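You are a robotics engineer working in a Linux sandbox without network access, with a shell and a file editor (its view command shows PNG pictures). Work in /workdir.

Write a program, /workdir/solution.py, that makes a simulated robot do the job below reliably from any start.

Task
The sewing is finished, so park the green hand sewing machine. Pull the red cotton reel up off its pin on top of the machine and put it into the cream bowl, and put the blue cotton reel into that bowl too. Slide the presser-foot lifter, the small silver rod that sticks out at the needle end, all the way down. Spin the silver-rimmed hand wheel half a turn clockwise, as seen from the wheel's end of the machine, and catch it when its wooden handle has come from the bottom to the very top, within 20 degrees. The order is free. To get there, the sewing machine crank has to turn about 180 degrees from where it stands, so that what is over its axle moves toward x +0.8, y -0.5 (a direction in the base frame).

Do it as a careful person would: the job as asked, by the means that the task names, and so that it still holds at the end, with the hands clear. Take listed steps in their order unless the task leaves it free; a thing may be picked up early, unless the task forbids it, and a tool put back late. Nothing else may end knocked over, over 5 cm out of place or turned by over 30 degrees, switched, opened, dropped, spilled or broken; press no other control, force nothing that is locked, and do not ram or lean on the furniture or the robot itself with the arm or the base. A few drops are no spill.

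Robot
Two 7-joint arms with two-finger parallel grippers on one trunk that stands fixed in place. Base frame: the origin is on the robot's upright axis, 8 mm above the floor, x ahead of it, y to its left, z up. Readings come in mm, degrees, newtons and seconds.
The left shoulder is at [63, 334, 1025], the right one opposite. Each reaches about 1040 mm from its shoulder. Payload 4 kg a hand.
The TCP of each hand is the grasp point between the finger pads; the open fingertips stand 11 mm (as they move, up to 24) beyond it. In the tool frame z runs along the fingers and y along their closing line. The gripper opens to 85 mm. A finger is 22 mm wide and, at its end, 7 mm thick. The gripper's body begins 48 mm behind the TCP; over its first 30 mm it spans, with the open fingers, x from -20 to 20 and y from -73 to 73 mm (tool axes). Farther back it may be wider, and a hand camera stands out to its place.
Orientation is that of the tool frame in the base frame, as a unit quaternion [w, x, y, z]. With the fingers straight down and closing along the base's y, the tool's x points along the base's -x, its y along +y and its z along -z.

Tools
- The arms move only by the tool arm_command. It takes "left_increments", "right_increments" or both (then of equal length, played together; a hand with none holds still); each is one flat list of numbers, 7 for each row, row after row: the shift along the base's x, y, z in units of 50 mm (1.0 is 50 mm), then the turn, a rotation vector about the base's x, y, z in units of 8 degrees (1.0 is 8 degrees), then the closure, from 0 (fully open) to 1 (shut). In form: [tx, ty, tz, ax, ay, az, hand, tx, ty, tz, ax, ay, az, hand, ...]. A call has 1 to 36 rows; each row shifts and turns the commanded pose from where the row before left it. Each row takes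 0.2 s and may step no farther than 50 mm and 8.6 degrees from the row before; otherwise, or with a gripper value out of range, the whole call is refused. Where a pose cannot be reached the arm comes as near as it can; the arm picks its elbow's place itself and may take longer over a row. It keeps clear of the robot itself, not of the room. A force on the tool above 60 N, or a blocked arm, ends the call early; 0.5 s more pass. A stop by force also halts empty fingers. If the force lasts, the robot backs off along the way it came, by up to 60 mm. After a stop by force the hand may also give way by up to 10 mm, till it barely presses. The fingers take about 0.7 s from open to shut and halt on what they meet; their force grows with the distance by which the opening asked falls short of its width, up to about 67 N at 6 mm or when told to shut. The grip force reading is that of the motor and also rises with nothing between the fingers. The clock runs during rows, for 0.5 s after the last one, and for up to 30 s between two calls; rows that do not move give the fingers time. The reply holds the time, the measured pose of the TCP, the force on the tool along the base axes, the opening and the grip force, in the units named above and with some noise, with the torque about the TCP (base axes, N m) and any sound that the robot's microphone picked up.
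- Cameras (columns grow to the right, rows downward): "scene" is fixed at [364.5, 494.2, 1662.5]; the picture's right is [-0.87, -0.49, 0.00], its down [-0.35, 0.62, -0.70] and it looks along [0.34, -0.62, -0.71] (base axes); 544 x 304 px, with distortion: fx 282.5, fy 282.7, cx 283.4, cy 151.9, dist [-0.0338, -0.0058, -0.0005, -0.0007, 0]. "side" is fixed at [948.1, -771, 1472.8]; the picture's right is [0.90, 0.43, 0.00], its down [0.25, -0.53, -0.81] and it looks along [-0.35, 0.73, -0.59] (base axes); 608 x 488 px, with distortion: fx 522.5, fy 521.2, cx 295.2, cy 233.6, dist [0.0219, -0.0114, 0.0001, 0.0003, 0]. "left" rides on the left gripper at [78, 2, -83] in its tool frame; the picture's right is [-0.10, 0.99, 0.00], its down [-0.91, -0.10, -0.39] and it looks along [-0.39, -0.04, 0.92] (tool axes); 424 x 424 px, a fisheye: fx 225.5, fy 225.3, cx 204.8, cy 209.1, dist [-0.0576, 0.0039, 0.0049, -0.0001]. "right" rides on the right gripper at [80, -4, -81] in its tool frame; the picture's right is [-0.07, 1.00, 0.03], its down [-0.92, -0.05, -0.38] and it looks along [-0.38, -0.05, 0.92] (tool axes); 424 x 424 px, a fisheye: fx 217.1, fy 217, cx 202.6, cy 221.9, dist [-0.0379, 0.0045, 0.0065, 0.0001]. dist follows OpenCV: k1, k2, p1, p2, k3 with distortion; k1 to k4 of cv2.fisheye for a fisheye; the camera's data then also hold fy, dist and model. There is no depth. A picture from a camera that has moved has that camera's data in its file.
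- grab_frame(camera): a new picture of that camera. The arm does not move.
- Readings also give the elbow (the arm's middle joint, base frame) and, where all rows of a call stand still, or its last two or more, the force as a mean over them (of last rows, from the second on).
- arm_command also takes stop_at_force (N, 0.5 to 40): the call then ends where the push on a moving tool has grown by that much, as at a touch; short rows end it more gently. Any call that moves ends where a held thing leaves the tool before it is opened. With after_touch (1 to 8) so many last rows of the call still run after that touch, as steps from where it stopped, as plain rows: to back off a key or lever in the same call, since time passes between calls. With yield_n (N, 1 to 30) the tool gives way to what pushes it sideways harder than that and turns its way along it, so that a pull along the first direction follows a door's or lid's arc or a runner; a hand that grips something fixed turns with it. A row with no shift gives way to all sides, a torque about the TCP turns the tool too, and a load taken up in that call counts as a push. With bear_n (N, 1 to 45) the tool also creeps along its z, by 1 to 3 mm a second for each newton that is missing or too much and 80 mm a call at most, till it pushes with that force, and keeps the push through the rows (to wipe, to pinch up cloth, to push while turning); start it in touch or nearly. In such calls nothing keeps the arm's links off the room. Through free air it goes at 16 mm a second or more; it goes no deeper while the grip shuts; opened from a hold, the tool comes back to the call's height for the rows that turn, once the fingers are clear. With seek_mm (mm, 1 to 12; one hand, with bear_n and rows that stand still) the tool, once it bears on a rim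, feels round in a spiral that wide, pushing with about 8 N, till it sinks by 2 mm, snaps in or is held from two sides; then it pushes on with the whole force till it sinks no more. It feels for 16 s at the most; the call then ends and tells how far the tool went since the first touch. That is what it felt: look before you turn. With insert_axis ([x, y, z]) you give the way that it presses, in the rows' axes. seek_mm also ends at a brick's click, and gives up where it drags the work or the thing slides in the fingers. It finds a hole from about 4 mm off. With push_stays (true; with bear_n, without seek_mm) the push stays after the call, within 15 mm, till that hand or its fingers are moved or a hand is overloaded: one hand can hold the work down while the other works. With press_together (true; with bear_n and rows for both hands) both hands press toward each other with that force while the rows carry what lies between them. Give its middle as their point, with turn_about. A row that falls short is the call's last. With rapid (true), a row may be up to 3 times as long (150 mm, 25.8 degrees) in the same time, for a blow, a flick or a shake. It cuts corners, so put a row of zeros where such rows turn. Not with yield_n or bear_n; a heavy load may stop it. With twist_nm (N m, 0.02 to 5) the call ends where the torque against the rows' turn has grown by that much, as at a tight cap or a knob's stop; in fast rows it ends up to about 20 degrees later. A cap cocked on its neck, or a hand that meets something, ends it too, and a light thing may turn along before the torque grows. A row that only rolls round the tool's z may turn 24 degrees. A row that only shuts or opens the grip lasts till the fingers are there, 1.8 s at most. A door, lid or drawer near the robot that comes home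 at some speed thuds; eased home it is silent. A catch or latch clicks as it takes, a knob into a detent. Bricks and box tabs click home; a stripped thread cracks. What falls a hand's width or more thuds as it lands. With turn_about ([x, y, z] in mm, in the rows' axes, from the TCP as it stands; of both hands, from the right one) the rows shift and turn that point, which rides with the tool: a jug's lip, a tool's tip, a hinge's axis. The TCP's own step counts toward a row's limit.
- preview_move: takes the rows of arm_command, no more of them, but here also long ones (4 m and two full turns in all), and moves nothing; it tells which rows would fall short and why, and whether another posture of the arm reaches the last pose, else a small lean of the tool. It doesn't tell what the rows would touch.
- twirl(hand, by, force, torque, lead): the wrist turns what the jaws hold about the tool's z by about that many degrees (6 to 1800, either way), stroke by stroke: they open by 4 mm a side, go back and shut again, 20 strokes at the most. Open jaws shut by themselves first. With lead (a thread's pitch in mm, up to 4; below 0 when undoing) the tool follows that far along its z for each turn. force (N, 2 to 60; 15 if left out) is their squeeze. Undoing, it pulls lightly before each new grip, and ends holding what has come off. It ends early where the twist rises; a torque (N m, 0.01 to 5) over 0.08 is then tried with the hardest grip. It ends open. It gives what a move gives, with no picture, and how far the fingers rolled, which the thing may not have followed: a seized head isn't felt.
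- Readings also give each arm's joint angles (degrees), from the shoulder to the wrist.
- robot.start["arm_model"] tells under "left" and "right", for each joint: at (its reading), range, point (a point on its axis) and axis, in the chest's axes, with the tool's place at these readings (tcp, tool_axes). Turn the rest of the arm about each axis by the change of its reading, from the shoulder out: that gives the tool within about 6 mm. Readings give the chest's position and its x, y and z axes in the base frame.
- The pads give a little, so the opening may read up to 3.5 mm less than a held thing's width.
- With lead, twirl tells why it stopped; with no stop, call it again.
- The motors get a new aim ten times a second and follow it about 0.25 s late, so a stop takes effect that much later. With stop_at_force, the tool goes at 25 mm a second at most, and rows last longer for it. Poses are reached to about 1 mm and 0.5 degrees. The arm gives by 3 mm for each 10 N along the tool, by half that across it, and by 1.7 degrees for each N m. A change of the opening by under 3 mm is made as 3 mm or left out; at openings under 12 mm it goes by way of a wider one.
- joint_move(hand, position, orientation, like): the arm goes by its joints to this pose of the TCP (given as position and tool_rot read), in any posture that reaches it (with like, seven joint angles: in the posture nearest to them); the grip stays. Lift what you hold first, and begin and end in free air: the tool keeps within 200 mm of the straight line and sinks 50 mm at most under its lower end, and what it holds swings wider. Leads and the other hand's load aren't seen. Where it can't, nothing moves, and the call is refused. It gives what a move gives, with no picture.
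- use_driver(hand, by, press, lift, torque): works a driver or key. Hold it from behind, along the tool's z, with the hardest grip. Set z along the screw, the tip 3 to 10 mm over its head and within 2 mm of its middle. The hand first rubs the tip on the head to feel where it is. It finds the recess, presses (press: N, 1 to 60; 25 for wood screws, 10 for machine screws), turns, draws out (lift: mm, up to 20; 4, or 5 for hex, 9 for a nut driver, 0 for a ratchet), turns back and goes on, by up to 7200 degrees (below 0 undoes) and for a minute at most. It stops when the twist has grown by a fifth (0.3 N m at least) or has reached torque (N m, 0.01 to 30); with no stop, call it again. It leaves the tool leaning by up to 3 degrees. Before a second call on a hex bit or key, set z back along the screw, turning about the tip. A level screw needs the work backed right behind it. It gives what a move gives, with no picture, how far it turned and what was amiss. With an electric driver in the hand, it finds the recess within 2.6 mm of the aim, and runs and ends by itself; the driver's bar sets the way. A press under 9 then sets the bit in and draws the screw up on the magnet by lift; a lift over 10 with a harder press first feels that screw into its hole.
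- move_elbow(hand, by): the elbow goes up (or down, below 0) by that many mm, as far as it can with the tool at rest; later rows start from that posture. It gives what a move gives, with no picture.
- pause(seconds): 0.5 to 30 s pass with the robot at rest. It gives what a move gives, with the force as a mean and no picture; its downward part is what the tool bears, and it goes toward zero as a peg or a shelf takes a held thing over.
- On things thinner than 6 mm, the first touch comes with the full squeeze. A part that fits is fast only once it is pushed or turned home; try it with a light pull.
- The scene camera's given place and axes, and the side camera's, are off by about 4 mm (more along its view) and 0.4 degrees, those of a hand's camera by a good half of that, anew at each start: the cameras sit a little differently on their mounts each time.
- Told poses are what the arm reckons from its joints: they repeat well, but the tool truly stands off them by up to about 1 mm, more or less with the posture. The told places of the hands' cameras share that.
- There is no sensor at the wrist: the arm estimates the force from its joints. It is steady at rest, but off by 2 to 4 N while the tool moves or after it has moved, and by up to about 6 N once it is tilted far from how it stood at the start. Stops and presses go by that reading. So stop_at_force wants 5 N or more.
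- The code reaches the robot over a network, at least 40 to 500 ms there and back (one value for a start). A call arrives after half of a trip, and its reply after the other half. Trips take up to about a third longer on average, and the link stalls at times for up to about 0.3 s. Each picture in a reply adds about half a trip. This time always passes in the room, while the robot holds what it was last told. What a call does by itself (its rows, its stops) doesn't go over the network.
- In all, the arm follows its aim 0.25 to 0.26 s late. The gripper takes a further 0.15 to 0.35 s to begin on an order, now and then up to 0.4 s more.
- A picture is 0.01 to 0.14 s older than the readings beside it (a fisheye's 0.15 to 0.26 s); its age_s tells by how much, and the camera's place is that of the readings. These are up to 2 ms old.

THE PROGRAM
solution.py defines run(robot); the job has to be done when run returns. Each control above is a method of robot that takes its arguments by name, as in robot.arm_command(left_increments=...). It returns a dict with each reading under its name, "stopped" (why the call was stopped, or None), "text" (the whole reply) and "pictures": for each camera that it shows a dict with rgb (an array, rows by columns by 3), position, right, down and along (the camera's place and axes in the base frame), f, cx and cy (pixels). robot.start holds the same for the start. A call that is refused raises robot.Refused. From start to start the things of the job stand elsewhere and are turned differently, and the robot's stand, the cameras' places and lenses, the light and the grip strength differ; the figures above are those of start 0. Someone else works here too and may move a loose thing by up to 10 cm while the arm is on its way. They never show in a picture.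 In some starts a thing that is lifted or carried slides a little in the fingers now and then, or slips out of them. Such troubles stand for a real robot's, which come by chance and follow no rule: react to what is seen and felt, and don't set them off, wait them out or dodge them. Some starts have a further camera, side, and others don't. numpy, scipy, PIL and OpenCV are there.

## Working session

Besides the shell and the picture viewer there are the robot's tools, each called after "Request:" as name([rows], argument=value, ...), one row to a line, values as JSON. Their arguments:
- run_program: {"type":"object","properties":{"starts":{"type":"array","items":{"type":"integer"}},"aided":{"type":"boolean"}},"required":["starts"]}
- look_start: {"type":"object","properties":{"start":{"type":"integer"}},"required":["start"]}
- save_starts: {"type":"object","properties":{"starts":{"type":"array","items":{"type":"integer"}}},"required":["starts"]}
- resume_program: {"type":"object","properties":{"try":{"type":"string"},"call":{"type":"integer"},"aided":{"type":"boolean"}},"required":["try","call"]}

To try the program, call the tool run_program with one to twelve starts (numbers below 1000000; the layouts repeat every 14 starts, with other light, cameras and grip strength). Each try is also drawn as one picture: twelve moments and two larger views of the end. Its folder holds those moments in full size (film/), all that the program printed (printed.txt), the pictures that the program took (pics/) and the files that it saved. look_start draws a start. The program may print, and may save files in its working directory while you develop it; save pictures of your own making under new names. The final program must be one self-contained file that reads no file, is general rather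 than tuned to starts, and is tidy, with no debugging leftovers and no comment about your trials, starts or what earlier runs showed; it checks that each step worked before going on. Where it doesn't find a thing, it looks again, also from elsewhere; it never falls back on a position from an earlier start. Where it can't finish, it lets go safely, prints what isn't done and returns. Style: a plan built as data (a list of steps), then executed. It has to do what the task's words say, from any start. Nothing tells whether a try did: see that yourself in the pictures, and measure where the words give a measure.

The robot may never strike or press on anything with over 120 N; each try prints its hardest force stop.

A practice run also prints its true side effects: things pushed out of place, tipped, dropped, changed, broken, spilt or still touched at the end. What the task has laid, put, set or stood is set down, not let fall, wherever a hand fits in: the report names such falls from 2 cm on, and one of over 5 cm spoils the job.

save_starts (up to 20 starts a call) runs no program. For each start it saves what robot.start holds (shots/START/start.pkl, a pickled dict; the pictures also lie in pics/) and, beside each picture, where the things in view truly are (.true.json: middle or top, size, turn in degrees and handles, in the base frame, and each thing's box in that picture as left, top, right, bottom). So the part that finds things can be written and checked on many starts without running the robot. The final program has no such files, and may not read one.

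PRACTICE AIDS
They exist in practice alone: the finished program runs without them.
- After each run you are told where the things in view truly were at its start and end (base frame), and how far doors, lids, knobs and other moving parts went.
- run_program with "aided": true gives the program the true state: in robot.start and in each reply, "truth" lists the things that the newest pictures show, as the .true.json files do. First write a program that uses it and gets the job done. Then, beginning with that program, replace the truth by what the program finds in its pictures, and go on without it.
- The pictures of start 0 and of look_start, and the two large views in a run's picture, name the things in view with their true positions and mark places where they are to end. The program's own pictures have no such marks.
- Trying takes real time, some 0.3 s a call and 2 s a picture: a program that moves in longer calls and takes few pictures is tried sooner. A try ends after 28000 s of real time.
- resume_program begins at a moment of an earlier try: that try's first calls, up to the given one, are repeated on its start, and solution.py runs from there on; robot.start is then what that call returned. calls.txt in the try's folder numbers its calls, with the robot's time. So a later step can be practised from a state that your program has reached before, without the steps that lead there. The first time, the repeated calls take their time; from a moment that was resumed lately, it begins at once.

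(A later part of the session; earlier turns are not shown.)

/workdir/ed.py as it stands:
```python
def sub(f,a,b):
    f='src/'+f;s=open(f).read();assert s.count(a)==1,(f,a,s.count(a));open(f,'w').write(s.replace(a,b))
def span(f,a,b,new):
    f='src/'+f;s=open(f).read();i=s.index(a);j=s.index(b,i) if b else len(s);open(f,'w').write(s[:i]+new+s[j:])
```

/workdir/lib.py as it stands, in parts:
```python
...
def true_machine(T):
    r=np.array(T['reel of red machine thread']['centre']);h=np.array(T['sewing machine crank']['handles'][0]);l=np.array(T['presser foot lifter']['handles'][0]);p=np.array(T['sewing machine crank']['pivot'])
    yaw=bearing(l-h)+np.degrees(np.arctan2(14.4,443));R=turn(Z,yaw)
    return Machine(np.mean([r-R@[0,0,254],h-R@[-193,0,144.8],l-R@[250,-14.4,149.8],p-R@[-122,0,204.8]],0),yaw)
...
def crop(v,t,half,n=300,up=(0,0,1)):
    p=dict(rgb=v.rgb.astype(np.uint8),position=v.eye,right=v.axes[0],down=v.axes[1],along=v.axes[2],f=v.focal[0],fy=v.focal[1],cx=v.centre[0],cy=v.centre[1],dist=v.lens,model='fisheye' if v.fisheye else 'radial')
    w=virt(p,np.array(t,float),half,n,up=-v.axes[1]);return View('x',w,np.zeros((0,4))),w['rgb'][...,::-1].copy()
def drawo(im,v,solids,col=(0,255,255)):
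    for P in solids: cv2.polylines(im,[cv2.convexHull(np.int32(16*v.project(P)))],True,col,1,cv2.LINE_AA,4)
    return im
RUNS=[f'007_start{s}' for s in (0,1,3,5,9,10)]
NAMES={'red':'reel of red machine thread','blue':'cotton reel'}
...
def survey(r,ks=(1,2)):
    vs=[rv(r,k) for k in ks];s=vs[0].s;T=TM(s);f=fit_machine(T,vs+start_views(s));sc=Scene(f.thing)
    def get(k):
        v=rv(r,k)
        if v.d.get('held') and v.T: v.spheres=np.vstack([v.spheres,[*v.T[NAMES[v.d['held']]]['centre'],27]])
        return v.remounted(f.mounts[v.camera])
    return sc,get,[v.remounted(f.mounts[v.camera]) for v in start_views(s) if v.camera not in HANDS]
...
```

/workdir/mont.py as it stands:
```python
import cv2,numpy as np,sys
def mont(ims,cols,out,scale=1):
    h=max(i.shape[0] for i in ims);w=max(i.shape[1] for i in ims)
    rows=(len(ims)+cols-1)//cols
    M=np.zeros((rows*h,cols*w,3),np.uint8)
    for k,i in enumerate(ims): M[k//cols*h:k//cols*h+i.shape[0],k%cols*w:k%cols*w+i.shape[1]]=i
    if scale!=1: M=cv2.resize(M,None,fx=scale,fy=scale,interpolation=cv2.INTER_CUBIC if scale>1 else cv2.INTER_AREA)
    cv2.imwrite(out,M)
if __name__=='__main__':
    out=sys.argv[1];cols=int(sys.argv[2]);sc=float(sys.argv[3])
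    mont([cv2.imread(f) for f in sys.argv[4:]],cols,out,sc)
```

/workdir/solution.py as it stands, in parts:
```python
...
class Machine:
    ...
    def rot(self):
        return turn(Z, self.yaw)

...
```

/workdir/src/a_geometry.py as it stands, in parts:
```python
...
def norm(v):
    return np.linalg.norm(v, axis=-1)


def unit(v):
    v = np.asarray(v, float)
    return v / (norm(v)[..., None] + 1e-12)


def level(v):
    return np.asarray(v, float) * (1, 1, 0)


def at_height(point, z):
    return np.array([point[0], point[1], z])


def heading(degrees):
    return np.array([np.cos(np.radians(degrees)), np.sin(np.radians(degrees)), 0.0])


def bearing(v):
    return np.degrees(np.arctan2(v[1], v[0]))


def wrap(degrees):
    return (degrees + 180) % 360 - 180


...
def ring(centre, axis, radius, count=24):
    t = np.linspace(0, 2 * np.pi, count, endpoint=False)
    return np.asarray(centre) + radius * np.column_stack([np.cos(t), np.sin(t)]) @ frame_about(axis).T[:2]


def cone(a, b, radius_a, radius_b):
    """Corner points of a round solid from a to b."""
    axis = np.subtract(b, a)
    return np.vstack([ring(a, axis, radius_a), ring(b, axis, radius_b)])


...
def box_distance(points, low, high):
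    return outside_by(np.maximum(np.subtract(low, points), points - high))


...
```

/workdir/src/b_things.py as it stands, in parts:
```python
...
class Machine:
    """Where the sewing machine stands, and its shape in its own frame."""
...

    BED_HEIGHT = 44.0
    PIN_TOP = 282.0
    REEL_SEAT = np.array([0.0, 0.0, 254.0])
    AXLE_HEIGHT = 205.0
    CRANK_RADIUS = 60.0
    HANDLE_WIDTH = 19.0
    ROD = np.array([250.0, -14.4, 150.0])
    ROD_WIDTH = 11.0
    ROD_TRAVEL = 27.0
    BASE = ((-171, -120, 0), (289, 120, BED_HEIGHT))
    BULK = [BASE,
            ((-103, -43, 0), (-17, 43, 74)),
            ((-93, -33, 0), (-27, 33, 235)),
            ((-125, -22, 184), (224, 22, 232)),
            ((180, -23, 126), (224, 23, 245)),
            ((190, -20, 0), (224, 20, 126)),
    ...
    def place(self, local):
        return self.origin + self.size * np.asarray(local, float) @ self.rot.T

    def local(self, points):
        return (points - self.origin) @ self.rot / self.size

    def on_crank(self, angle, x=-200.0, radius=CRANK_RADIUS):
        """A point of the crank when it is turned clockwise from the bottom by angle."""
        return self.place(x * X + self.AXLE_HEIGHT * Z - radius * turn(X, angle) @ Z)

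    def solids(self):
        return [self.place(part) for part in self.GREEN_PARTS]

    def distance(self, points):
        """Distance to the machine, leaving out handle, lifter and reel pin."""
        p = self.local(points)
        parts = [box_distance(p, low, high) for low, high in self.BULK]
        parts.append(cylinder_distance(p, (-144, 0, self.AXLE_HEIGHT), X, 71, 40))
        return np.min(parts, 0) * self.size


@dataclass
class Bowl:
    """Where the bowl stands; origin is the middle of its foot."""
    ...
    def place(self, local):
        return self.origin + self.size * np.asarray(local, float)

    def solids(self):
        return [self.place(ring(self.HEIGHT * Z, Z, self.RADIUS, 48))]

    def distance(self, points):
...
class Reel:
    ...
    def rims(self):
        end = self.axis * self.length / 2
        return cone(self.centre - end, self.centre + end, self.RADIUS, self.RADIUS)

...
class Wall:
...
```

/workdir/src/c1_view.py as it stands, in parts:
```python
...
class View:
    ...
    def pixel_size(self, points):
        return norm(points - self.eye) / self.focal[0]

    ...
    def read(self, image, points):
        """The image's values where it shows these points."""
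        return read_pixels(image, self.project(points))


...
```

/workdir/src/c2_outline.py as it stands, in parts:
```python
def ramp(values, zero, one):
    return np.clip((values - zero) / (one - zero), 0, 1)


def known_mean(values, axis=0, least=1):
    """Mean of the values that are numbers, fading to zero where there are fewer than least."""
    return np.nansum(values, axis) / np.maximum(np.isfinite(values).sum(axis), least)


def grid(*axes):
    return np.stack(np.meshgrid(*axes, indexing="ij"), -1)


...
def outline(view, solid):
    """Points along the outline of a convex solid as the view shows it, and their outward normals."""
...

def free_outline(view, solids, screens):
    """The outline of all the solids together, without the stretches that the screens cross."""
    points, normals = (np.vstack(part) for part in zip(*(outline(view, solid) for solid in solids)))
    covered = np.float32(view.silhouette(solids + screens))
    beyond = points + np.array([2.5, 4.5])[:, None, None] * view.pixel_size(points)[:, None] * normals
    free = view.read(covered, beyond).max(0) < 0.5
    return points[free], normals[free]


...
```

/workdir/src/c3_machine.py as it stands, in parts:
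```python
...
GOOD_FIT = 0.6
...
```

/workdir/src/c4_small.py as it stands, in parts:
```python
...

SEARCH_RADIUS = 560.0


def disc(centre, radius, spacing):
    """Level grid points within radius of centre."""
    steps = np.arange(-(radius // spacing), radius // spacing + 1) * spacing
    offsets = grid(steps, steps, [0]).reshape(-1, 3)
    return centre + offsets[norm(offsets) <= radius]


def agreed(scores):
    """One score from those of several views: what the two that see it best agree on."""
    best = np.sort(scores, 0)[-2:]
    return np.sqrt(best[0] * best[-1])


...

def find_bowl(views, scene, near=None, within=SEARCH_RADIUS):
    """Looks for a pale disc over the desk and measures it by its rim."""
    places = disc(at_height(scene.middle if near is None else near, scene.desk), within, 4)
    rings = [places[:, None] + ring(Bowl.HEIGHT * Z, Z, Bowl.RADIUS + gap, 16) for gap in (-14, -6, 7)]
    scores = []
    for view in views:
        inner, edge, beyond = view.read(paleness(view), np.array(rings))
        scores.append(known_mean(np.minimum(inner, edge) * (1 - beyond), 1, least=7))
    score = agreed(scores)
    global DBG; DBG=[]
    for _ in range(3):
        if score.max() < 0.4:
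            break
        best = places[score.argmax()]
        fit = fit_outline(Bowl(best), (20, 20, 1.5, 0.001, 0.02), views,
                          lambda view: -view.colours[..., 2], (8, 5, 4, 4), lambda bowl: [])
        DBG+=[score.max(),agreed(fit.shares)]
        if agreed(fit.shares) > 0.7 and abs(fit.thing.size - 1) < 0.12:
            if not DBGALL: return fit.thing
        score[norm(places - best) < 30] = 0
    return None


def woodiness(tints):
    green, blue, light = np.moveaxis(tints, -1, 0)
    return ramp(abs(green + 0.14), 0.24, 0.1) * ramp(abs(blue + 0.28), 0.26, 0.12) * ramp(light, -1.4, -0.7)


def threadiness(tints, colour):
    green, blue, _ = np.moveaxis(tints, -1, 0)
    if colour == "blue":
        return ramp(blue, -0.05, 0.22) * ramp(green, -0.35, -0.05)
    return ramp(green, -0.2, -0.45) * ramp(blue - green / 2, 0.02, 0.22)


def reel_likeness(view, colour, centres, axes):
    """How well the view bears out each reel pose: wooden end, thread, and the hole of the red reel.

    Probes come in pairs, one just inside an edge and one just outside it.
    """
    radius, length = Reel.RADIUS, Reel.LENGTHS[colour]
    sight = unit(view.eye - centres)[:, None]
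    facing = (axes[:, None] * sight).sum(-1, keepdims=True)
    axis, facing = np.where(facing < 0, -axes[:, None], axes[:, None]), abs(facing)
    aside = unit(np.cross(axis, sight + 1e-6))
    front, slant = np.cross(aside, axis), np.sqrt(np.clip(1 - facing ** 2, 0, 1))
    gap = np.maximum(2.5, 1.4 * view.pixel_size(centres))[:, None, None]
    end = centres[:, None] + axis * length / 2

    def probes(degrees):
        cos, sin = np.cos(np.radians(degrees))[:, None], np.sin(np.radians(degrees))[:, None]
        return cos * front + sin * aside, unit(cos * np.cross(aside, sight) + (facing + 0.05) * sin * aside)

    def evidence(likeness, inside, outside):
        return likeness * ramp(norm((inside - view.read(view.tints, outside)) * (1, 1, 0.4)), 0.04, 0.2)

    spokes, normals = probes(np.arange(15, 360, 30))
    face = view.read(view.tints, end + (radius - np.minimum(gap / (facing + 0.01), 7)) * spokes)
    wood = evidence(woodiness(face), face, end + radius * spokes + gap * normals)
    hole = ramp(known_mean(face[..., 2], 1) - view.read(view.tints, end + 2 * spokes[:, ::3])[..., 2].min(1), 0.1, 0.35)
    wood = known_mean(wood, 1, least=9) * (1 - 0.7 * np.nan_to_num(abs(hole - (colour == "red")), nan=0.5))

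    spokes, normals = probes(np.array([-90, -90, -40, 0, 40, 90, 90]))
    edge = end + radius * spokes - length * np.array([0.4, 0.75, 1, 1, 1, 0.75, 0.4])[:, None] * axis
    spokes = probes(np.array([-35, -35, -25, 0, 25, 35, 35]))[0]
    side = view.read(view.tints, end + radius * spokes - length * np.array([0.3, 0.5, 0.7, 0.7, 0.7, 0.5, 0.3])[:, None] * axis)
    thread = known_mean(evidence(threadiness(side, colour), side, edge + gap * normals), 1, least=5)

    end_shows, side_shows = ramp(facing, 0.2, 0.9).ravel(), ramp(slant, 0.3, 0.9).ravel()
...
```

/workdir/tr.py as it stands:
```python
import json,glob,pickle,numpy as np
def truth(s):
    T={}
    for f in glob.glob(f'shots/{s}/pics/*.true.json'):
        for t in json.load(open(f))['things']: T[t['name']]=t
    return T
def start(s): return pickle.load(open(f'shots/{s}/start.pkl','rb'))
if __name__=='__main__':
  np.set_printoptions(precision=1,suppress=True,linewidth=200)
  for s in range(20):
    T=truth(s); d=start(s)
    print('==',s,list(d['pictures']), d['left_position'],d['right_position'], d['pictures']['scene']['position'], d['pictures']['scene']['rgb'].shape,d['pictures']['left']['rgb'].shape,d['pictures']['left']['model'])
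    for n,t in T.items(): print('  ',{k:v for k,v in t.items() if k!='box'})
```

View /workdir/v/a.png

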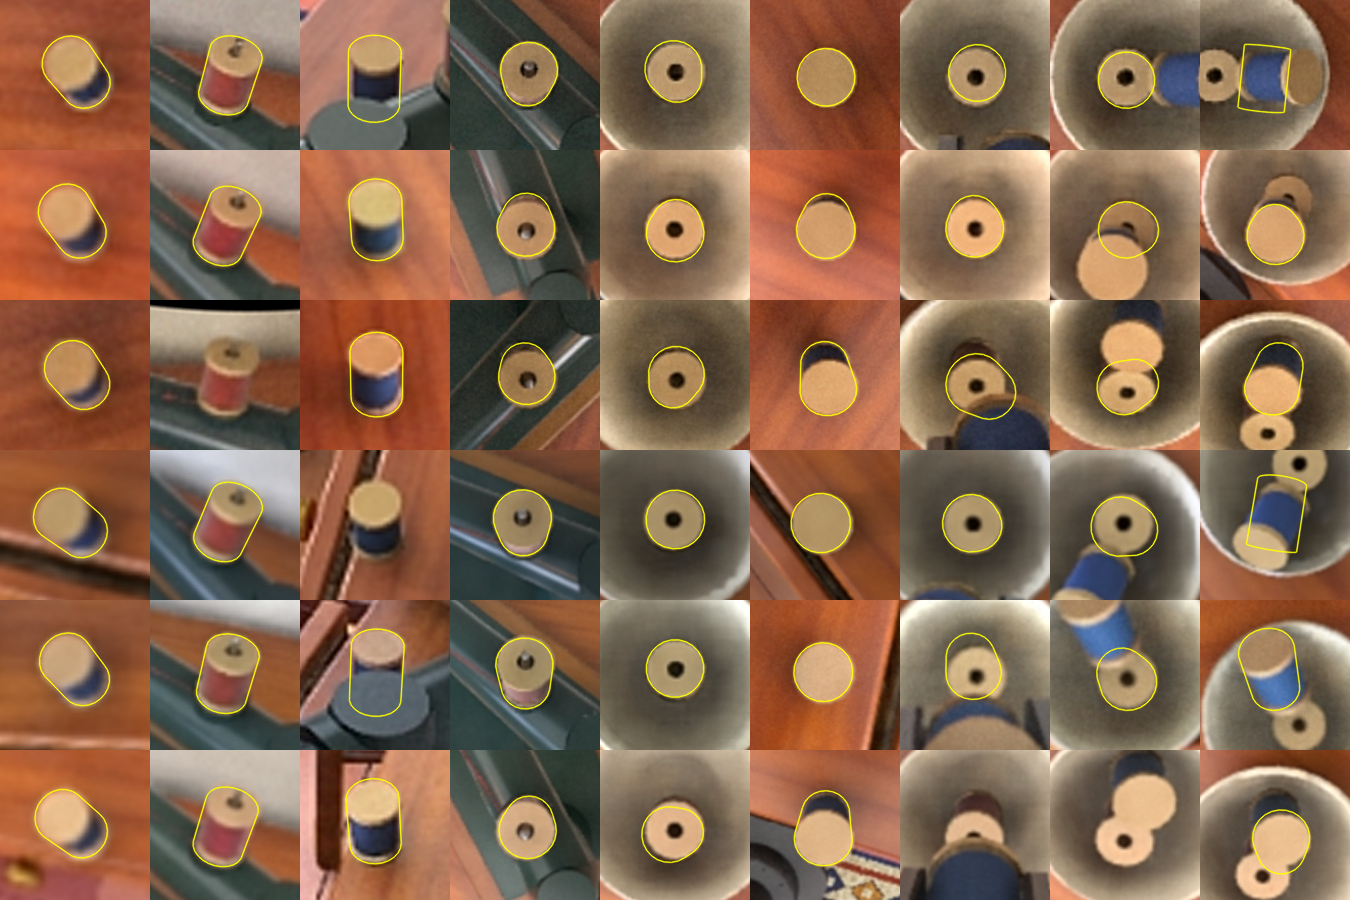

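```bash
cd /workdir; python3 - <<'E'
from ed import *
span('c4_small.py','SEARCH_RADIUS =','def disc','''SEARCH_RADIUS = 620.0
DESK_DEPTH = 580.0


''')
sub('c4_small.py','def agreed(','''def desk_places(scene, near, within):
    """Grid points on the desk within some distance of near."""
    places = disc(at_height(near, scene.desk), within, 4)
    if scene.wall:
        places = places[abs(scene.wall.distance(places) - DESK_DEPTH / 2) < DESK_DEPTH / 2]
    return places


def agreed(''')
sub('c4_small.py','''def find_bowl(views, scene, near=None, within=SEARCH_RADIUS):''','def find_bowl(views, scene, near, within):')
sub('c4_small.py','disc(at_height(scene.middle if near is None else near, scene.desk), within, 4)','desk_places(scene, near, within)')
sub('c4_small.py','if score.max() < 0.4:','if score.max(initial=0) < 0.55:')
sub('c4_small.py','agreed(fit.shares) > 0.7 and abs(fit.thing.size - 1) < 0.12','score.max() * agreed(fit.shares) > GOOD_FIT and abs(fit.thing.size - 1) < 0.12')
span('c4_small.py','def threadiness',None,'''def threadiness(tints, colour):
    green, blue, _ = np.moveaxis(tints, -1, 0)
    if colour == "blue":
        return ramp(blue, -0.05, 0.22) * ramp(green, -0.35, -0.05)
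    return ramp(green, -0.2, -0.45) * ramp(blue - green / 2, 0.02, 0.22)


def reel_likeness(view, colour, centres, axes):
    """How well the view bears out each reel pose: wooden end, thread, and the hole of the red reel.

    Probes come in pairs: the one inside an edge has to have the right colour, the one outside another.
    """
    radius, length = Reel.RADIUS, Reel.LENGTHS[colour]
    sight = unit(view.eye - centres)[:, None]
    facing = (axes[:, None] * sight).sum(-1, keepdims=True)
    axis, facing = np.where(facing < 0, -axes[:, None], axes[:, None]), abs(facing)
    aside = unit(np.cross(axis, sight + 1e-6))
    gap = np.maximum(2.5, 1.4 * view.pixel_size(centres))[:, None, None]
    end = centres[:, None] + axis * length / 2

    def spokes(degrees, about=axis, width=1):
        angles = np.radians(degrees)[:, None]
        return unit(np.cos(angles) * np.cross(aside, about) + width * np.sin(angles) * aside)

    def tints(points):
        return view.read(view.tints, points)

    around = np.arange(15, 360, 30)
    face = tints(end + (radius - np.minimum(gap / (facing + 0.01), 7)) * spokes(around))
    beyond = tints(end + radius * spokes(around) + gap * spokes(around, sight, facing + 0.05))
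    hole = ramp(known_mean(face[..., 2], 1) - tints(end + 2 * spokes(around[::3]))[..., 2].min(1), 0.1, 0.35)
    wrong_hole = np.nan_to_num(abs(hole - (colour == "red")), nan=0.5)
    wood = known_mean(woodiness(face) * contrast(face, beyond), 1, least=9) * (1 - 0.7 * wrong_hole)

    around, along = np.array([(-90, 0.3), (-90, 0.7), (90, 0.3), (90, 0.7), (-40, 0), (40, 0), (-40, 1), (40, 1)]).T
    outward = spokes(around, sight, facing + 0.05) * np.where(along, 1, -1)[:, None]
    side = tints(end + radius * spokes(around / 2) - length * (0.2 + 0.6 * along[:, None]) * axis)
    beyond = tints(end + radius * spokes(around) - length * along[:, None] * axis + gap * outward)
    in_shade = 0.5 * ramp(side[..., 2], -1.1, -1.6)
    thread = known_mean(np.maximum(threadiness(side, colour), in_shade) * contrast(side, beyond), 1, least=6)

    end_shows, side_shows = ramp(facing, 0.2, 0.9).ravel(), ramp(facing ** 2, 0.92, 0.2).ravel()
    return (end_shows * wood + side_shows * thread) / (end_shows + side_shows)


def patches(views, places, likeness):
    """The places where a reel-sized patch stands out most from what is around it."""
    scores = []
    for view in views:
        image = likeness(view.tints)
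        inner, outer = (known_mean(view.read(image, places + ring(0 * Z, Z, r, 6)[:, None])) for r in (7, 30))
        scores.append(np.clip(inner - outer, 0, 1))
    return places[np.argsort(agreed(scores))[-600:]]


def reel_poses(colour, views, scene, near, within):
    """Poses in which the reel might rest: centres, axes, and whether each is free to lean."""
    length, machine, bowl = Reel.LENGTHS[colour], scene.machine, scene.bowl
    lying = [heading(azimuth) for azimuth in range(0, 180, 20)]
    leaning = [unit(Z + 0.8 * heading(azimuth)) for azimuth in range(0, 360, 45)]
    places = desk_places(scene, near, within)
    places[box_distance(machine.local(places + Z), *Machine.BASE) < 0, 2] += Machine.BED_HEIGHT
    groups = [(disc(machine.place(Machine.REEL_SEAT), 9, 3), [Z], False)] if colour == "red" else []
    if bowl:
        places = places[norm(level(places - bowl.origin)) > Bowl.RADIUS]
        groups += [(disc(bowl.place(z * Z), 32, 4), [Z] + leaning + lying[::2], True) for z in (23, 44)]
    groups += [(patches(views, places + length * Z, woodiness) - length / 2 * Z, [Z], False),
               (patches(views, places + Reel.RADIUS * Z, lambda tints: threadiness(tints, colour)), lying, False)]
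    poses = [(*centre, *axis, free) for centres, axes, free in groups for centre in centres for axis in axes]
    poses = np.reshape(poses, (-1, 7))
    return np.split(poses[norm(level(poses[:, :3] - near)) <= within], (3, 6), 1)


def find_reel(colour, views, scene, near, within):
    """Scores the poses that the reel might have, and homes in on the best by shaking them."""
    centres, axes, free = reel_poses(colour, views, scene, near, within)
    if not len(centres):
        return None

    def scored():
        likeness = agreed([reel_likeness(view, colour, centres, axes) for view in views])
        return likeness - 0.1 * free.ravel() * ramp(norm(level(axes)), 0, 0.3)

    chance = np.random.default_rng(0)
    for keep, copies, shake in ((100, 25, 2.0), (40, 25, 1.5), (20, 25, 1.0), (1, 900, 1.5)):
        best = np.argsort(-scored())[:keep].repeat(copies)
        shift, swing = shake * chance.normal(size=(2, len(best), 3)) * (np.arange(len(best)) % copies > 0)[:, None]
        free = free[best]
        centres = centres[best] + np.where(free, shift * (1, 1, 2), level(shift))
        axes = unit(axes[best] + np.cross(np.where(free, swing / 20, swing * Z / 12), axes[best]))
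    score = scored()
    best = score > score.max() - 0.05
    global DBG; DBG=score.max()
    return Reel(colour, centres[best].mean(0), unit(axes[best].mean(0))) if score.max() > 0.0 else None


''')
sub('c2_outline.py','def grid(','''def contrast(tints, others):
    return ramp(norm((tints - others) * (1, 1, 0.4)), 0.04, 0.2)


def grid(''')
E
cat >> src/c3_machine.py <<'E'
def find_wall(views, machine):
    """The wall stands where the desk's red-brown ends in a long line behind the machine."""
    middle, lines = machine.place(60 * X), []
    offsets, lengths = np.arange(130, 700, 10.0), np.arange(-500, 501, 20.0)
    for normal in map(heading, range(0, 360, 2)):
        points = middle - offsets[:, None, None] * normal + lengths[:, None] * np.cross(Z, normal)
        shifts = np.array([12, -12, -60])[:, None, None, None] * normal
        desk, foot, wall = np.stack([ramp(view.read(view.tints, points + shifts)[..., 0], -0.15, -0.3) for view in views], 1)
        score = known_mean(desk * (1 - foot) * (1 - wall), (0, 2), least=len(lengths)) * (offsets > middle @ normal)
        lines.append((score.max(), Wall(middle - offsets[score.argmax()] * normal, normal)))
    score, wall = max(lines, key=lambda line: line[0])
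    global DBG; DBG=score
    return wall if score > 0.4 else None


def best_outline(views, values, solids_at, least):
    """The value for which the solids' outlines run best along edges in the pictures; None if none does."""
    scores = []
    for value in values:
        marks = []
        for view, solid in itertools.product(views, solids_at(value)):
            points, normals = outline(view, solid)
            gap = np.maximum(2.2, 1.3 * view.pixel_size(points))[:, None] * normals
            marks.append(contrast(view.read(view.tints, points - gap), view.read(view.tints, points + gap)))
        marks = np.concatenate(marks)
        scores.append(known_mean(marks, least=0.6 * len(marks)))
    scores = uniform_filter(scores, 3)
    global DBG; DBG=scores
    return float(values[scores.argmax()]) if scores.max() > least else None


def find_crank_angle(views, machine, angles=np.arange(-90, 270, 2)):
    return best_outline(views, angles, machine.crank, 0.0)


def find_lifter_drop(views, machine):
    return best_outline(views, np.arange(-8, Machine.ROD_TRAVEL + 9), machine.lifter, 0.0)


E
python3 - <<'E'
from ed import *
sub('b_things.py','''    def solids(self):
        return [self.place(part) for part in self.GREEN_PARTS]
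''','''    def solids(self):
        return [self.place(part) for part in self.GREEN_PARTS]

    def crank(self, angle):
        """The wooden handle and its arm as solids."""
        return [cone(self.on_crank(angle, -166), self.on_crank(angle, -221), 8.5, 9.5),
                cone(self.on_crank(angle, -160, 12), self.on_crank(angle, -160), 4, 4)]

    def lifter(self, drop):
        return [self.place(cone(self.ROD - 22 * X, self.ROD + 15 * X, 5.5, 5.5) - drop * Z)]
''')
from lib import *
import lib
ims=[];im2=[]
for r in RUNS:
    sc,get,fx=survey(r);m=sc.machine;t=time.time();sc.wall=w=find_wall([get(1),get(2)]+fx,m);print(r[4:],'wall %.1fs %.2f'%(time.time()-t,lib.DBG),round(wrap(bearing(w.normal)-m.yaw)),round(w.distance(m.origin)),end=' ')
    for ks in ((2,),(3,),(21,),(22,),()):
        vs=[get(k) for k in ks] or fx;t=time.time();a=find_crank_angle(vs,m);S=lib.DBG;T=get((ks or (1,))[0]).T['sewing machine crank']['now']
        print(f'|c{ks} {a:.0f}/{T:.0f} {S.max():.2f} {S[abs(wrap(np.arange(-90,270,2)-T))>20].max():.2f}',end=' ')
        if ks: w,im=crop(vs[0],m.on_crank(T,-180),70,200);im2.append(drawo(im,w,m.crank(T)))
    for k in (19,20):
        v=get(k);a=find_lifter_drop([v],m);S=lib.DBG;T=v.T['presser foot lifter']['now'];print(f'|l {a:.0f}/{T:.0f} {S.max():.2f} {S[abs(np.arange(-8,36)-T)>7].max():.2f}',end=' ')
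        w,im=crop(v,m.place(Machine.ROD-13*Z),40,200);im2.append(drawo(im,w,m.lifter(T)))
    sc.bowl=find_bowl([get(1),get(2)],sc,sc.middle,620);line='\n   '
    for c,ks,near in (('blue',(1,2),0),('red',(1,2),0),('blue',(),0),('red',(3,),1),('red',(8,9),1),('blue',(11,),1),('red',(13,),1),('red',(16,17),1),('blue',(16,17),1)):
        vs=[get(k) for k in ks] or fx;p=np.array(get((ks or (1,))[0]).T[NAMES[c]]['centre']);t=time.time()
        R=find_reel(c,vs,sc,*((p+[20,10,0],130) if near else (sc.middle,620)));line+=f'|{c[0]}{ks[:1]} {lib.DBG:.2f} {np.int32(np.round(R.centre-p))}'
    print(line)
mont(im2,6,'v/a.png')
E
```

```text
start0 wall 0.5s 0.69 121 321 |c(2,) -2/0 0.70 0.50 |c(3,) 90/0 0.78 0.78 |c(21,) 12/0 0.89 0.65 |c(22,) 162/179 0.58 0.55 |c() 92/0 0.62 0.62 |l 2/0 0.64 0.63 |l 18/27 0.77 0.77 
   |b(1,) 0.96 [ 0 -2 -1]|r(1,) 0.73 [ 0 -2 -1]|b() 0.76 [ 1 -2 -1]|r(3,) 1.00 [ 0 -3 -1]|r(8,) 1.00 [ 0 -1  0]|b(11,) 1.00 [ 0 -2 -1]|r(13,) 1.00 [ 1 -2 -1]|r(16,) 1.00 [ 0 -2  3]|b(16,) 0.90 [ 0 -4 -6]
start1 wall 0.5s 0.73 120 320 |c(2,) -2/0 0.69 0.54 |c(3,) 138/0 0.37 0.37 |c(21,) 2/-0 0.86 0.53 |c(22,) 176/177 0.66 0.50 |c() 0/0 0.45 0.38 |l 1/0 0.59 0.56 |l 27/27 0.84 0.68 
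   |b(1,) 0.95 [-2  0  1]|r(1,) 0.79 [-1 -1  1]|b() 0.74 [-2 -2  1]|r(3,) 1.00 [1 0 1]|r(8,) 1.00 [0 1 3]|b(11,) 1.00 [1 0 1]|r(13,) 1.00 [1 1 3]|r(16,) 0.60 [2 1 5]|b(16,) 0.99 [-1 -1  0]
start3 wall 0.5s 0.68 119 309 |c(2,) 2/0 0.84 0.52 |c(3,) 92/0 0.52 0.52 |c(21,) 4/0 0.89 0.70 |c(22,) 176/179 0.87 0.53 |c() -4/0 0.53 0.40 |l -1/0 0.80 0.73 |l 35/25 0.87 0.87 
   |b(1,) 0.98 [ 1  0 -2]|r(1,) 0.57 [-460 -211 -241]|b() 0.70 [ 3 -1 -2]|r(3,) 1.00 [ 1  0 -3]|r(8,) 1.00 [-1  0 -2]|b(11,) 0.96 [ 1 -1 -2]|r(13,) 0.46 [ 1  1 -3]|r(16,) 0.72 [-2  1  1]|b(16,) 0.90 [-2  0 -4]
start5 wall 0.5s 0.60 119 309 |c(2,) 0/0 0.70 0.47 |c(3,) -86/0 0.33 0.33 |c(21,) 4/-0 0.94 0.50 |c(22,) 176/178 0.87 0.60 |c() 2/0 0.42 0.41 |l 5/0 0.79 0.49 |l 31/27 0.86 0.65 
   |b(1,) 0.93 [ 0 -1  4]|r(1,) 0.59 [-2  1  3]|b() 0.55 [ 3 -1  4]|r(3,) 1.00 [0 2 3]|r(8,) 1.00 [-2  0  6]|b(11,) 1.00 [-1  0  4]|r(13,) 1.00 [ 0  2 -5]|r(16,) 0.99 [-2 -1 16]|b(16,) 0.89 [-3  0  1]
start9 wall 0.5s 0.82 120 370 |c(2,) -2/0 0.70 0.46 |c(3,) 248/0 0.31 0.31 |c(21,) 4/0 0.88 0.48 |c(22,) 178/179 0.82 0.39 |c() 68/0 0.71 0.71 |l 3/0 0.75 0.56 |l 29/27 0.93 0.61 
   |b(1,) 0.95 [1 0 2]|r(1,) 0.68 [-1  0  1]|b() 0.68 [1 0 2]|r(3,) 0.94 [0 0 1]|r(8,) 1.00 [ 1  0 -2]|b(11,) 1.00 [1 0 2]|r(13,) 0.33 [-48  99  -2]|r(16,) 0.91 [-1  0  5]|b(16,) 0.89 [3 2 0]
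start10 wall 0.5s 0.69 119 309 |c(2,) 0/0 0.56 0.45 |c(3,) 168/0 0.34 0.34 |c(21,) 2/0 0.83 0.52 |c(22,) 178/179 0.68 0.46 |c() 240/0 0.43 0.43 |l 1/0 0.73 0.52 |l 28/27 0.86 0.55 
   |b(1,) 0.88 [0 0 1]|r(1,) 0.76 [-1  0  0]|b() 0.83 [0 1 1]|r(3,) 1.00 [ 0 -1  0]|r(8,) 0.97 [-1 -1 -2]|b(11,) 0.96 [0 0 1]|r(13,) 0.58 [  4 140  -6]|r(16,) 0.63 [ -5 138  -6]|b(16,) 0.81 [-4 -3 -1]
```

View /workdir/v/a.png

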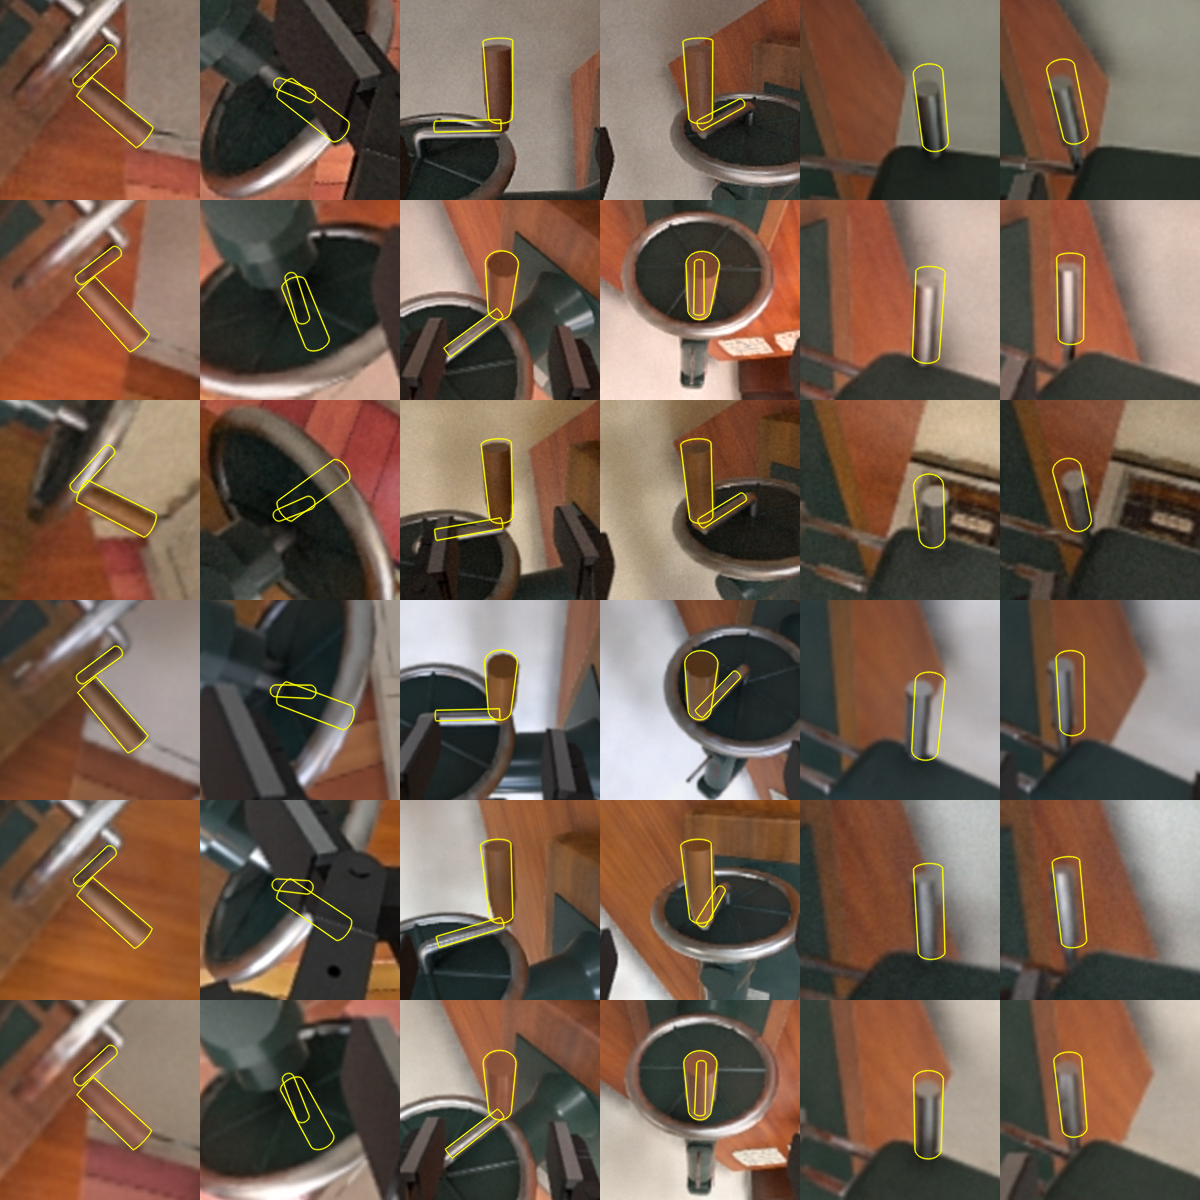

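```bash
cd /workdir; python3 - <<'E'
from ed import *
sub('c3_machine.py','''            gap = np.maximum(2.2, 1.3 * view.pixel_size(points))[:, None] * normals
            marks.append(contrast(view.read(view.tints, points - gap), view.read(view.tints, points + gap)))
''','''            gap = np.maximum(2.2, 1.3 * view.pixel_size(points))[:, None] * normals
            edge = contrast(view.read(view.tints, points - gap), view.read(view.tints, points + gap))
            marks.append(np.minimum(edge, edge[opposites(points, normals)]))
''')
sub('c2_outline.py','def free_outline','''def opposites(points, normals):
    """For each point of an outline, the index of the one straight across from it."""
    return (unit(points[:, None] - points) * normals[:, None]).sum(-1).argmax(1)


def free_outline''')
sub('b_things.py','self.ROD - 22 * X, self.ROD + 15 * X, 5.5, 5.5','self.ROD - 22 * X, self.ROD + 12 * X, 4.8, 4.8')
sub('b_things.py','self.on_crank(angle, -166), self.on_crank(angle, -221), 8.5, 9.5','self.on_crank(angle, -166), self.on_crank(angle, -220), 8.3, 9')
sub('b_things.py','ROD_WIDTH = 11.0','ROD_WIDTH = 10.0')
from lib import *
import lib
for r in RUNS:
    sc,get,fx=survey(r);m=sc.machine;sc.wall=find_wall([get(1),get(2)]+fx,m);print(r[4:],end=' ')
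    for ks in ((2,),(21,),(22,)):
        vs=[get(k) for k in ks] or fx;t=time.time();a=find_crank_angle(vs,m);S=lib.DBG;T=get((ks or (1,))[0]).T['sewing machine crank']['now']
        print(f'|c{ks} {a:.0f}/{T:.0f} {S.max():.2f} {S[abs(wrap(np.arange(-90,270,2)-T))>20].max():.2f}',end=' ')
    for k in (19,20):
        v=get(k);a=find_lifter_drop([v],m);S=lib.DBG;T=v.T['presser foot lifter']['now'];print(f'|l {a:.0f}/{T:.0f} {S.max():.2f} {S[abs(np.arange(-8,36)-T)>12].max():.2f}',end=' ')
    sc.bowl=find_bowl([get(1),get(2)],sc,sc.middle,620);line='\n   absent:'
    for c,ks,near,w in (('blue',(1,2),sc.bowl.origin,40),('red',(1,2),sc.bowl.origin,40),('red',(5,),sc.bowl.origin,40),('blue',(5,),sc.bowl.origin,140),('blue',(8,9),sc.bowl.origin,40),('blue',(10,),sc.bowl.origin,40),('red',(10,18),m.origin,10),('red',(11,),sc.middle,160)):
        find_reel(c,[get(k) for k in ks],sc,near,w);line+=f'|{c[0]}{ks} {lib.DBG:.2f}'
    line+=' present:'
    for c,ks in (('red',(10,)),('red',(18,)),('blue',(18,)),('red',(16,17))):
        find_reel(c,[get(k) for k in ks],sc,sc.bowl.origin,40);line+=f'|{c[0]}{ks} {lib.DBG:.2f}'
    print(line)
E
```

```text
start0 |c(2,) -2/0 0.55 0.22 |c(21,) 10/0 0.83 0.49 |c(22,) 182/179 0.41 0.35 |l 1/0 0.61 0.42 |l 28/27 0.86 0.09 
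   absent:|b(1, 2) 0.30|r(1, 2) 0.11|r(5,) 0.10|b(5,) 0.57|b(8, 9) 0.40|b(10,) 0.53|r(10, 18) 0.11|r(11,) 0.30 present:|r(10,) 0.82|r(18,) 0.84|b(18,) 0.87|r(16, 17) 1.00
start1 |c(2,) -2/0 0.56 0.28 |c(21,) 2/-0 0.78 0.25 |c(22,) 176/177 0.55 0.42 |l 4/0 0.38 0.09 |l 27/27 0.99 0.32 
   absent:|b(1, 2) 0.24|r(1, 2) 0.07|r(5,) 0.07|b(5,) 0.48|b(8, 9) 0.45|b(10,) 0.65|r(10, 18) 0.04|r(11,) 0.30 present:|r(10,) 0.75|r(18,) 0.47|b(18,) 0.71|r(16, 17) 0.60
start3 |c(2,) 2/0 0.77 0.29 |c(21,) 6/0 0.83 0.53 |c(22,) 176/179 0.80 0.36 |l -2/0 0.61 0.50 |l 24/25 0.96 0.49 
   absent:|b(1, 2) 0.26|r(1, 2) 0.06|r(5,) 0.28|b(5,) 0.66|b(8, 9) 0.55|b(10,) 0.51|r(10, 18) 0.03|r(11,) 0.28 present:|r(10,) 0.78|r(18,) 0.87|b(18,) 0.80|r(16, 17) 0.72
start5 |c(2,) 2/0 0.52 0.30 |c(21,) 4/-0 0.93 0.20 |c(22,) 176/178 0.77 0.38 |l 4/0 0.94 0.09 |l 31/27 0.98 0.12 
   absent:|b(1, 2) 0.20|r(1, 2) 0.01|r(5,) 0.06|b(5,) 0.34|b(8, 9) 0.46|b(10,) 0.73|r(10, 18) 0.10|r(11,) 0.14 present:|r(10,) 0.93|r(18,) 0.91|b(18,) 0.85|r(16, 17) 0.99
start9 |c(2,) -2/0 0.45 0.27 |c(21,) 4/0 0.80 0.24 |c(22,) 178/179 0.61 0.23 |l 4/0 0.73 0.10 |l 30/27 1.00 0.18 
   absent:|b(1, 2) 0.27|r(1, 2) 0.07|r(5,) 0.16|b(5,) 0.67|b(8, 9) 0.39|b(10,) 0.65|r(10, 18) 0.09|r(11,) 0.30 present:|r(10,) 0.90|r(18,) 0.85|b(18,) 0.90|r(16, 17) 0.91
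start10 |c(2,) 0/0 0.38 0.22 |c(21,) 2/0 0.74 0.21 |c(22,) 178/179 0.56 0.36 |l 1/0 0.76 0.42 |l 28/27 0.97 0.11 
   absent:|b(1, 2) 0.16|r(1, 2) 0.05|r(5,) 0.03|b(5,) 0.26|b(8, 9) 0.37|b(10,) 0.62|r(10, 18) 0.10|r(11,) 0.10 present:|r(10,) 0.79|r(18,) 0.89|b(18,) 0.72|r(16, 17) 0.58
```

```bash
cd /workdir; python3 - <<'E'
from lib import *
import lib
ims=[]
for r in RUNS:
    sc,get,fx=survey(r);m=sc.machine;sc.wall=find_wall([get(1),get(2)]+fx,m)
    sc.bowl=find_bowl([get(1),get(2)],sc,sc.middle,620)
    for c,ks,near,w in (('blue',(5,),sc.bowl.origin,140),('blue',(8,9),sc.bowl.origin,40),('blue',(10,),sc.bowl.origin,40),('red',(13,),sc.bowl.origin+m.rot@[-100,90,0],85)):
        R=find_reel(c,[get(k) for k in ks],sc,near,w);w,im=crop(get(ks[0]),R.centre,45,150);drawo(im,w,[R.rims()]);cv2.putText(im,'%.2f'%lib.DBG,(2,14),0,.5,(0,255,0));ims.append(im)
mont(ims,8,'v/a.png')
E
```

```text
(no output)
```

View /workdir/v/a.png

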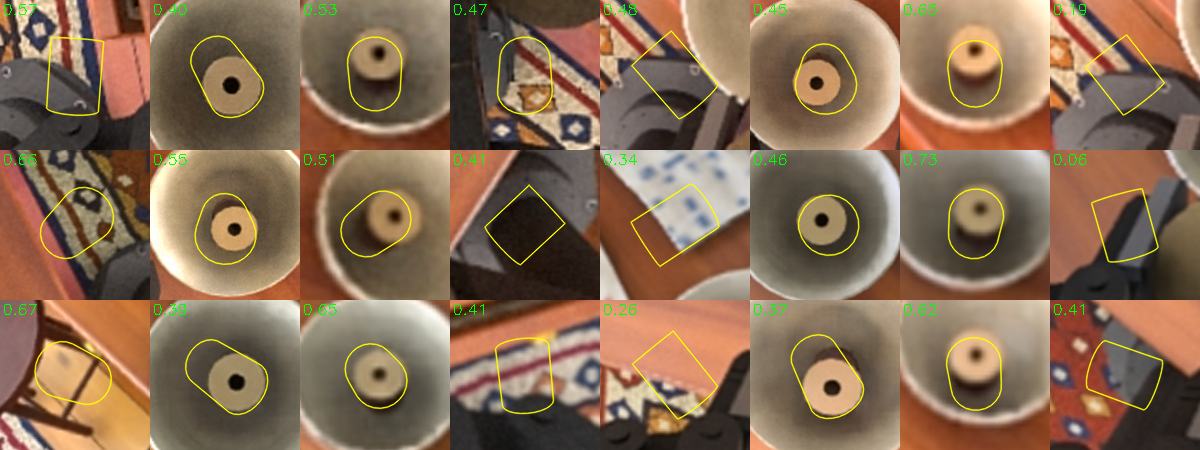

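```bash
cd /workdir; python3 - <<'E'
from ed import *
span('c4_small.py','    around = np.arange(15, 360, 30)','    end_shows','''    def evidence(likeness, inside, outside, shading):
        stray = norm((inside - known_mean(inside, 1)[:, None]) * (1, 1, 1 / shading))
        marks = likeness * contrast(inside, outside)
        return known_mean(marks, 1, least=0.75 * marks.shape[1]) * ramp(known_mean(stray, 1), 0.1 * shading, 0.04 * shading)

    around = np.arange(15, 360, 30)
    face = tints(end + (radius - np.minimum(gap / (facing + 0.01), 7)) * spokes(around))
    beyond = tints(end + radius * spokes(around) + gap * spokes(around, sight, facing + 0.05))
    middle = tints(end + np.tile([1.5, 6, 6], 6)[:, None] * spokes(np.arange(0, 360, 20)))
    hole = ramp(known_mean(face[..., 2], 1) - np.nan_to_num(middle[..., 2], nan=np.inf).min(1), 0.06, 0.25)
    wood = evidence(woodiness(face), face, beyond, 2.5) * (1 - 0.7 * abs(hole - (colour == "red")))

    around, along = np.array([(-90, 0.3), (-90, 0.7), (90, 0.3), (90, 0.7), (-40, 0), (40, 0), (-40, 1), (40, 1)]).T
    outward = spokes(around, sight, facing + 0.05) * np.where(along, 1, -1)[:, None]
    side = tints(end + radius * spokes(around / 2) - length * (0.25 + 0.5 * along[:, None]) * axis)
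    beyond = tints(end + radius * spokes(around) - length * along[:, None] * axis + gap * outward)
    thread = evidence(threadiness(side, colour), side, beyond, 5)

''')
E
cat > t3.py <<'E'
from lib import *
import lib
A=[];P=[];E=[]
for r in RUNS:
    sc,get,fx=survey(r);m=sc.machine;sc.wall=find_wall([get(1),get(2)]+fx,m)
    sc.bowl=find_bowl([get(1),get(2)],sc,sc.middle,620);b=sc.bowl.origin;A.append([]);P.append([]);E.append([])
    AC=(('blue',(1,2),b,40),('red',(1,2),b,40),('red',(5,),b,140),('blue',(5,),b,140),('blue',(8,9),b,40),('blue',(10,),b,40),('red',(10,18),m.origin,10),('red',(11,),sc.middle,160),('red',(1,2),m.place((200,400,0)),400),('blue',(1,2),m.place((200,-400,0)),560))
    for c,ks,near,w in AC:
        find_reel(c,[get(k) for k in ks],sc,near,w);A[-1].append(lib.DBG)
    PC=(('blue',(1,2),620),('red',(1,2),620),('blue',(),620),('red',(3,),130),('red',(8,9),130),('red',(10,),130),('blue',(11,),130),('blue',(12,),130),('red',(16,17),130),('blue',(16,17),130),('red',(18,),130),('blue',(18,),130))
    for c,ks,w in PC:
        p=np.array(get((ks or (1,))[0]).T[NAMES[c]]['centre']);R=find_reel(c,[get(k) for k in ks] or fx,sc,p+[20,10,0] if w<600 else sc.middle,w);P[-1].append(lib.DBG);E[-1].append(norm(level(R.centre-p)))
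for c,a in zip(AC,np.array(A).T): print('absent ',c[:2],np.int32(100*a))
for c,a,e in zip(PC,np.array(P).T,np.array(E).T): print('present',c[:2],np.int32(100*a),np.int32(e+.5))
E
python3 t3.py
```

```text
absent  ('blue', (1, 2)) [25 19 25 21 19 15]
absent  ('red', (1, 2)) [20  9 14  4 12  7]
absent  ('red', (5,)) [30 64 50  9 39  7]
absent  ('blue', (5,)) [53 50 30 39 62 29]
absent  ('blue', (8, 9)) [29 30 29 30 29 28]
absent  ('blue', (10,)) [34 41 35 46 36 43]
absent  ('red', (10, 18)) [0 0 0 0 0 2]
absent  ('red', (11,)) [30 30 27 20 30  7]
absent  ('red', (1, 2)) [28 27 61 26 25 31]
absent  ('blue', (1, 2)) [44 45 40 36 47 35]
present ('blue', (1, 2)) [96 94 97 93 95 88] [2 2 1 0 2 1]
present ('red', (1, 2)) [83 87 61 69 76 80] [  4   2 507   2   2   1]
present ('blue', ()) [78 75 73 55 69 86] [1 2 3 0 1 2]
present ('red', (3,)) [100 100 100 100  94  99] [1 1 1 2 0 1]
present ('red', (8, 9)) [ 99 100  99 100  99  96] [2 1 0 2 0 1]
present ('red', (10,)) [81 74 78 93 89 78] [11  6  4  6  7 10]
present ('blue', (11,)) [100 100  95 100 100  96] [2 0 2 1 2 0]
present ('blue', (12,)) [100  99  97 100 100  95] [1 1 2 2 2 0]
present ('red', (16, 17)) [99 54 72 99 90 63] [  3   0   9   2   1 144]
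present ('blue', (16, 17)) [90 98 90 89 88 81] [2 4 3 4 4 5]
present ('red', (18,)) [84 46 87 91 85 88] [ 4 30  7  5  5  9]
present ('blue', (18,)) [87 71 80 85 90 72] [9 4 5 4 4 7]
```

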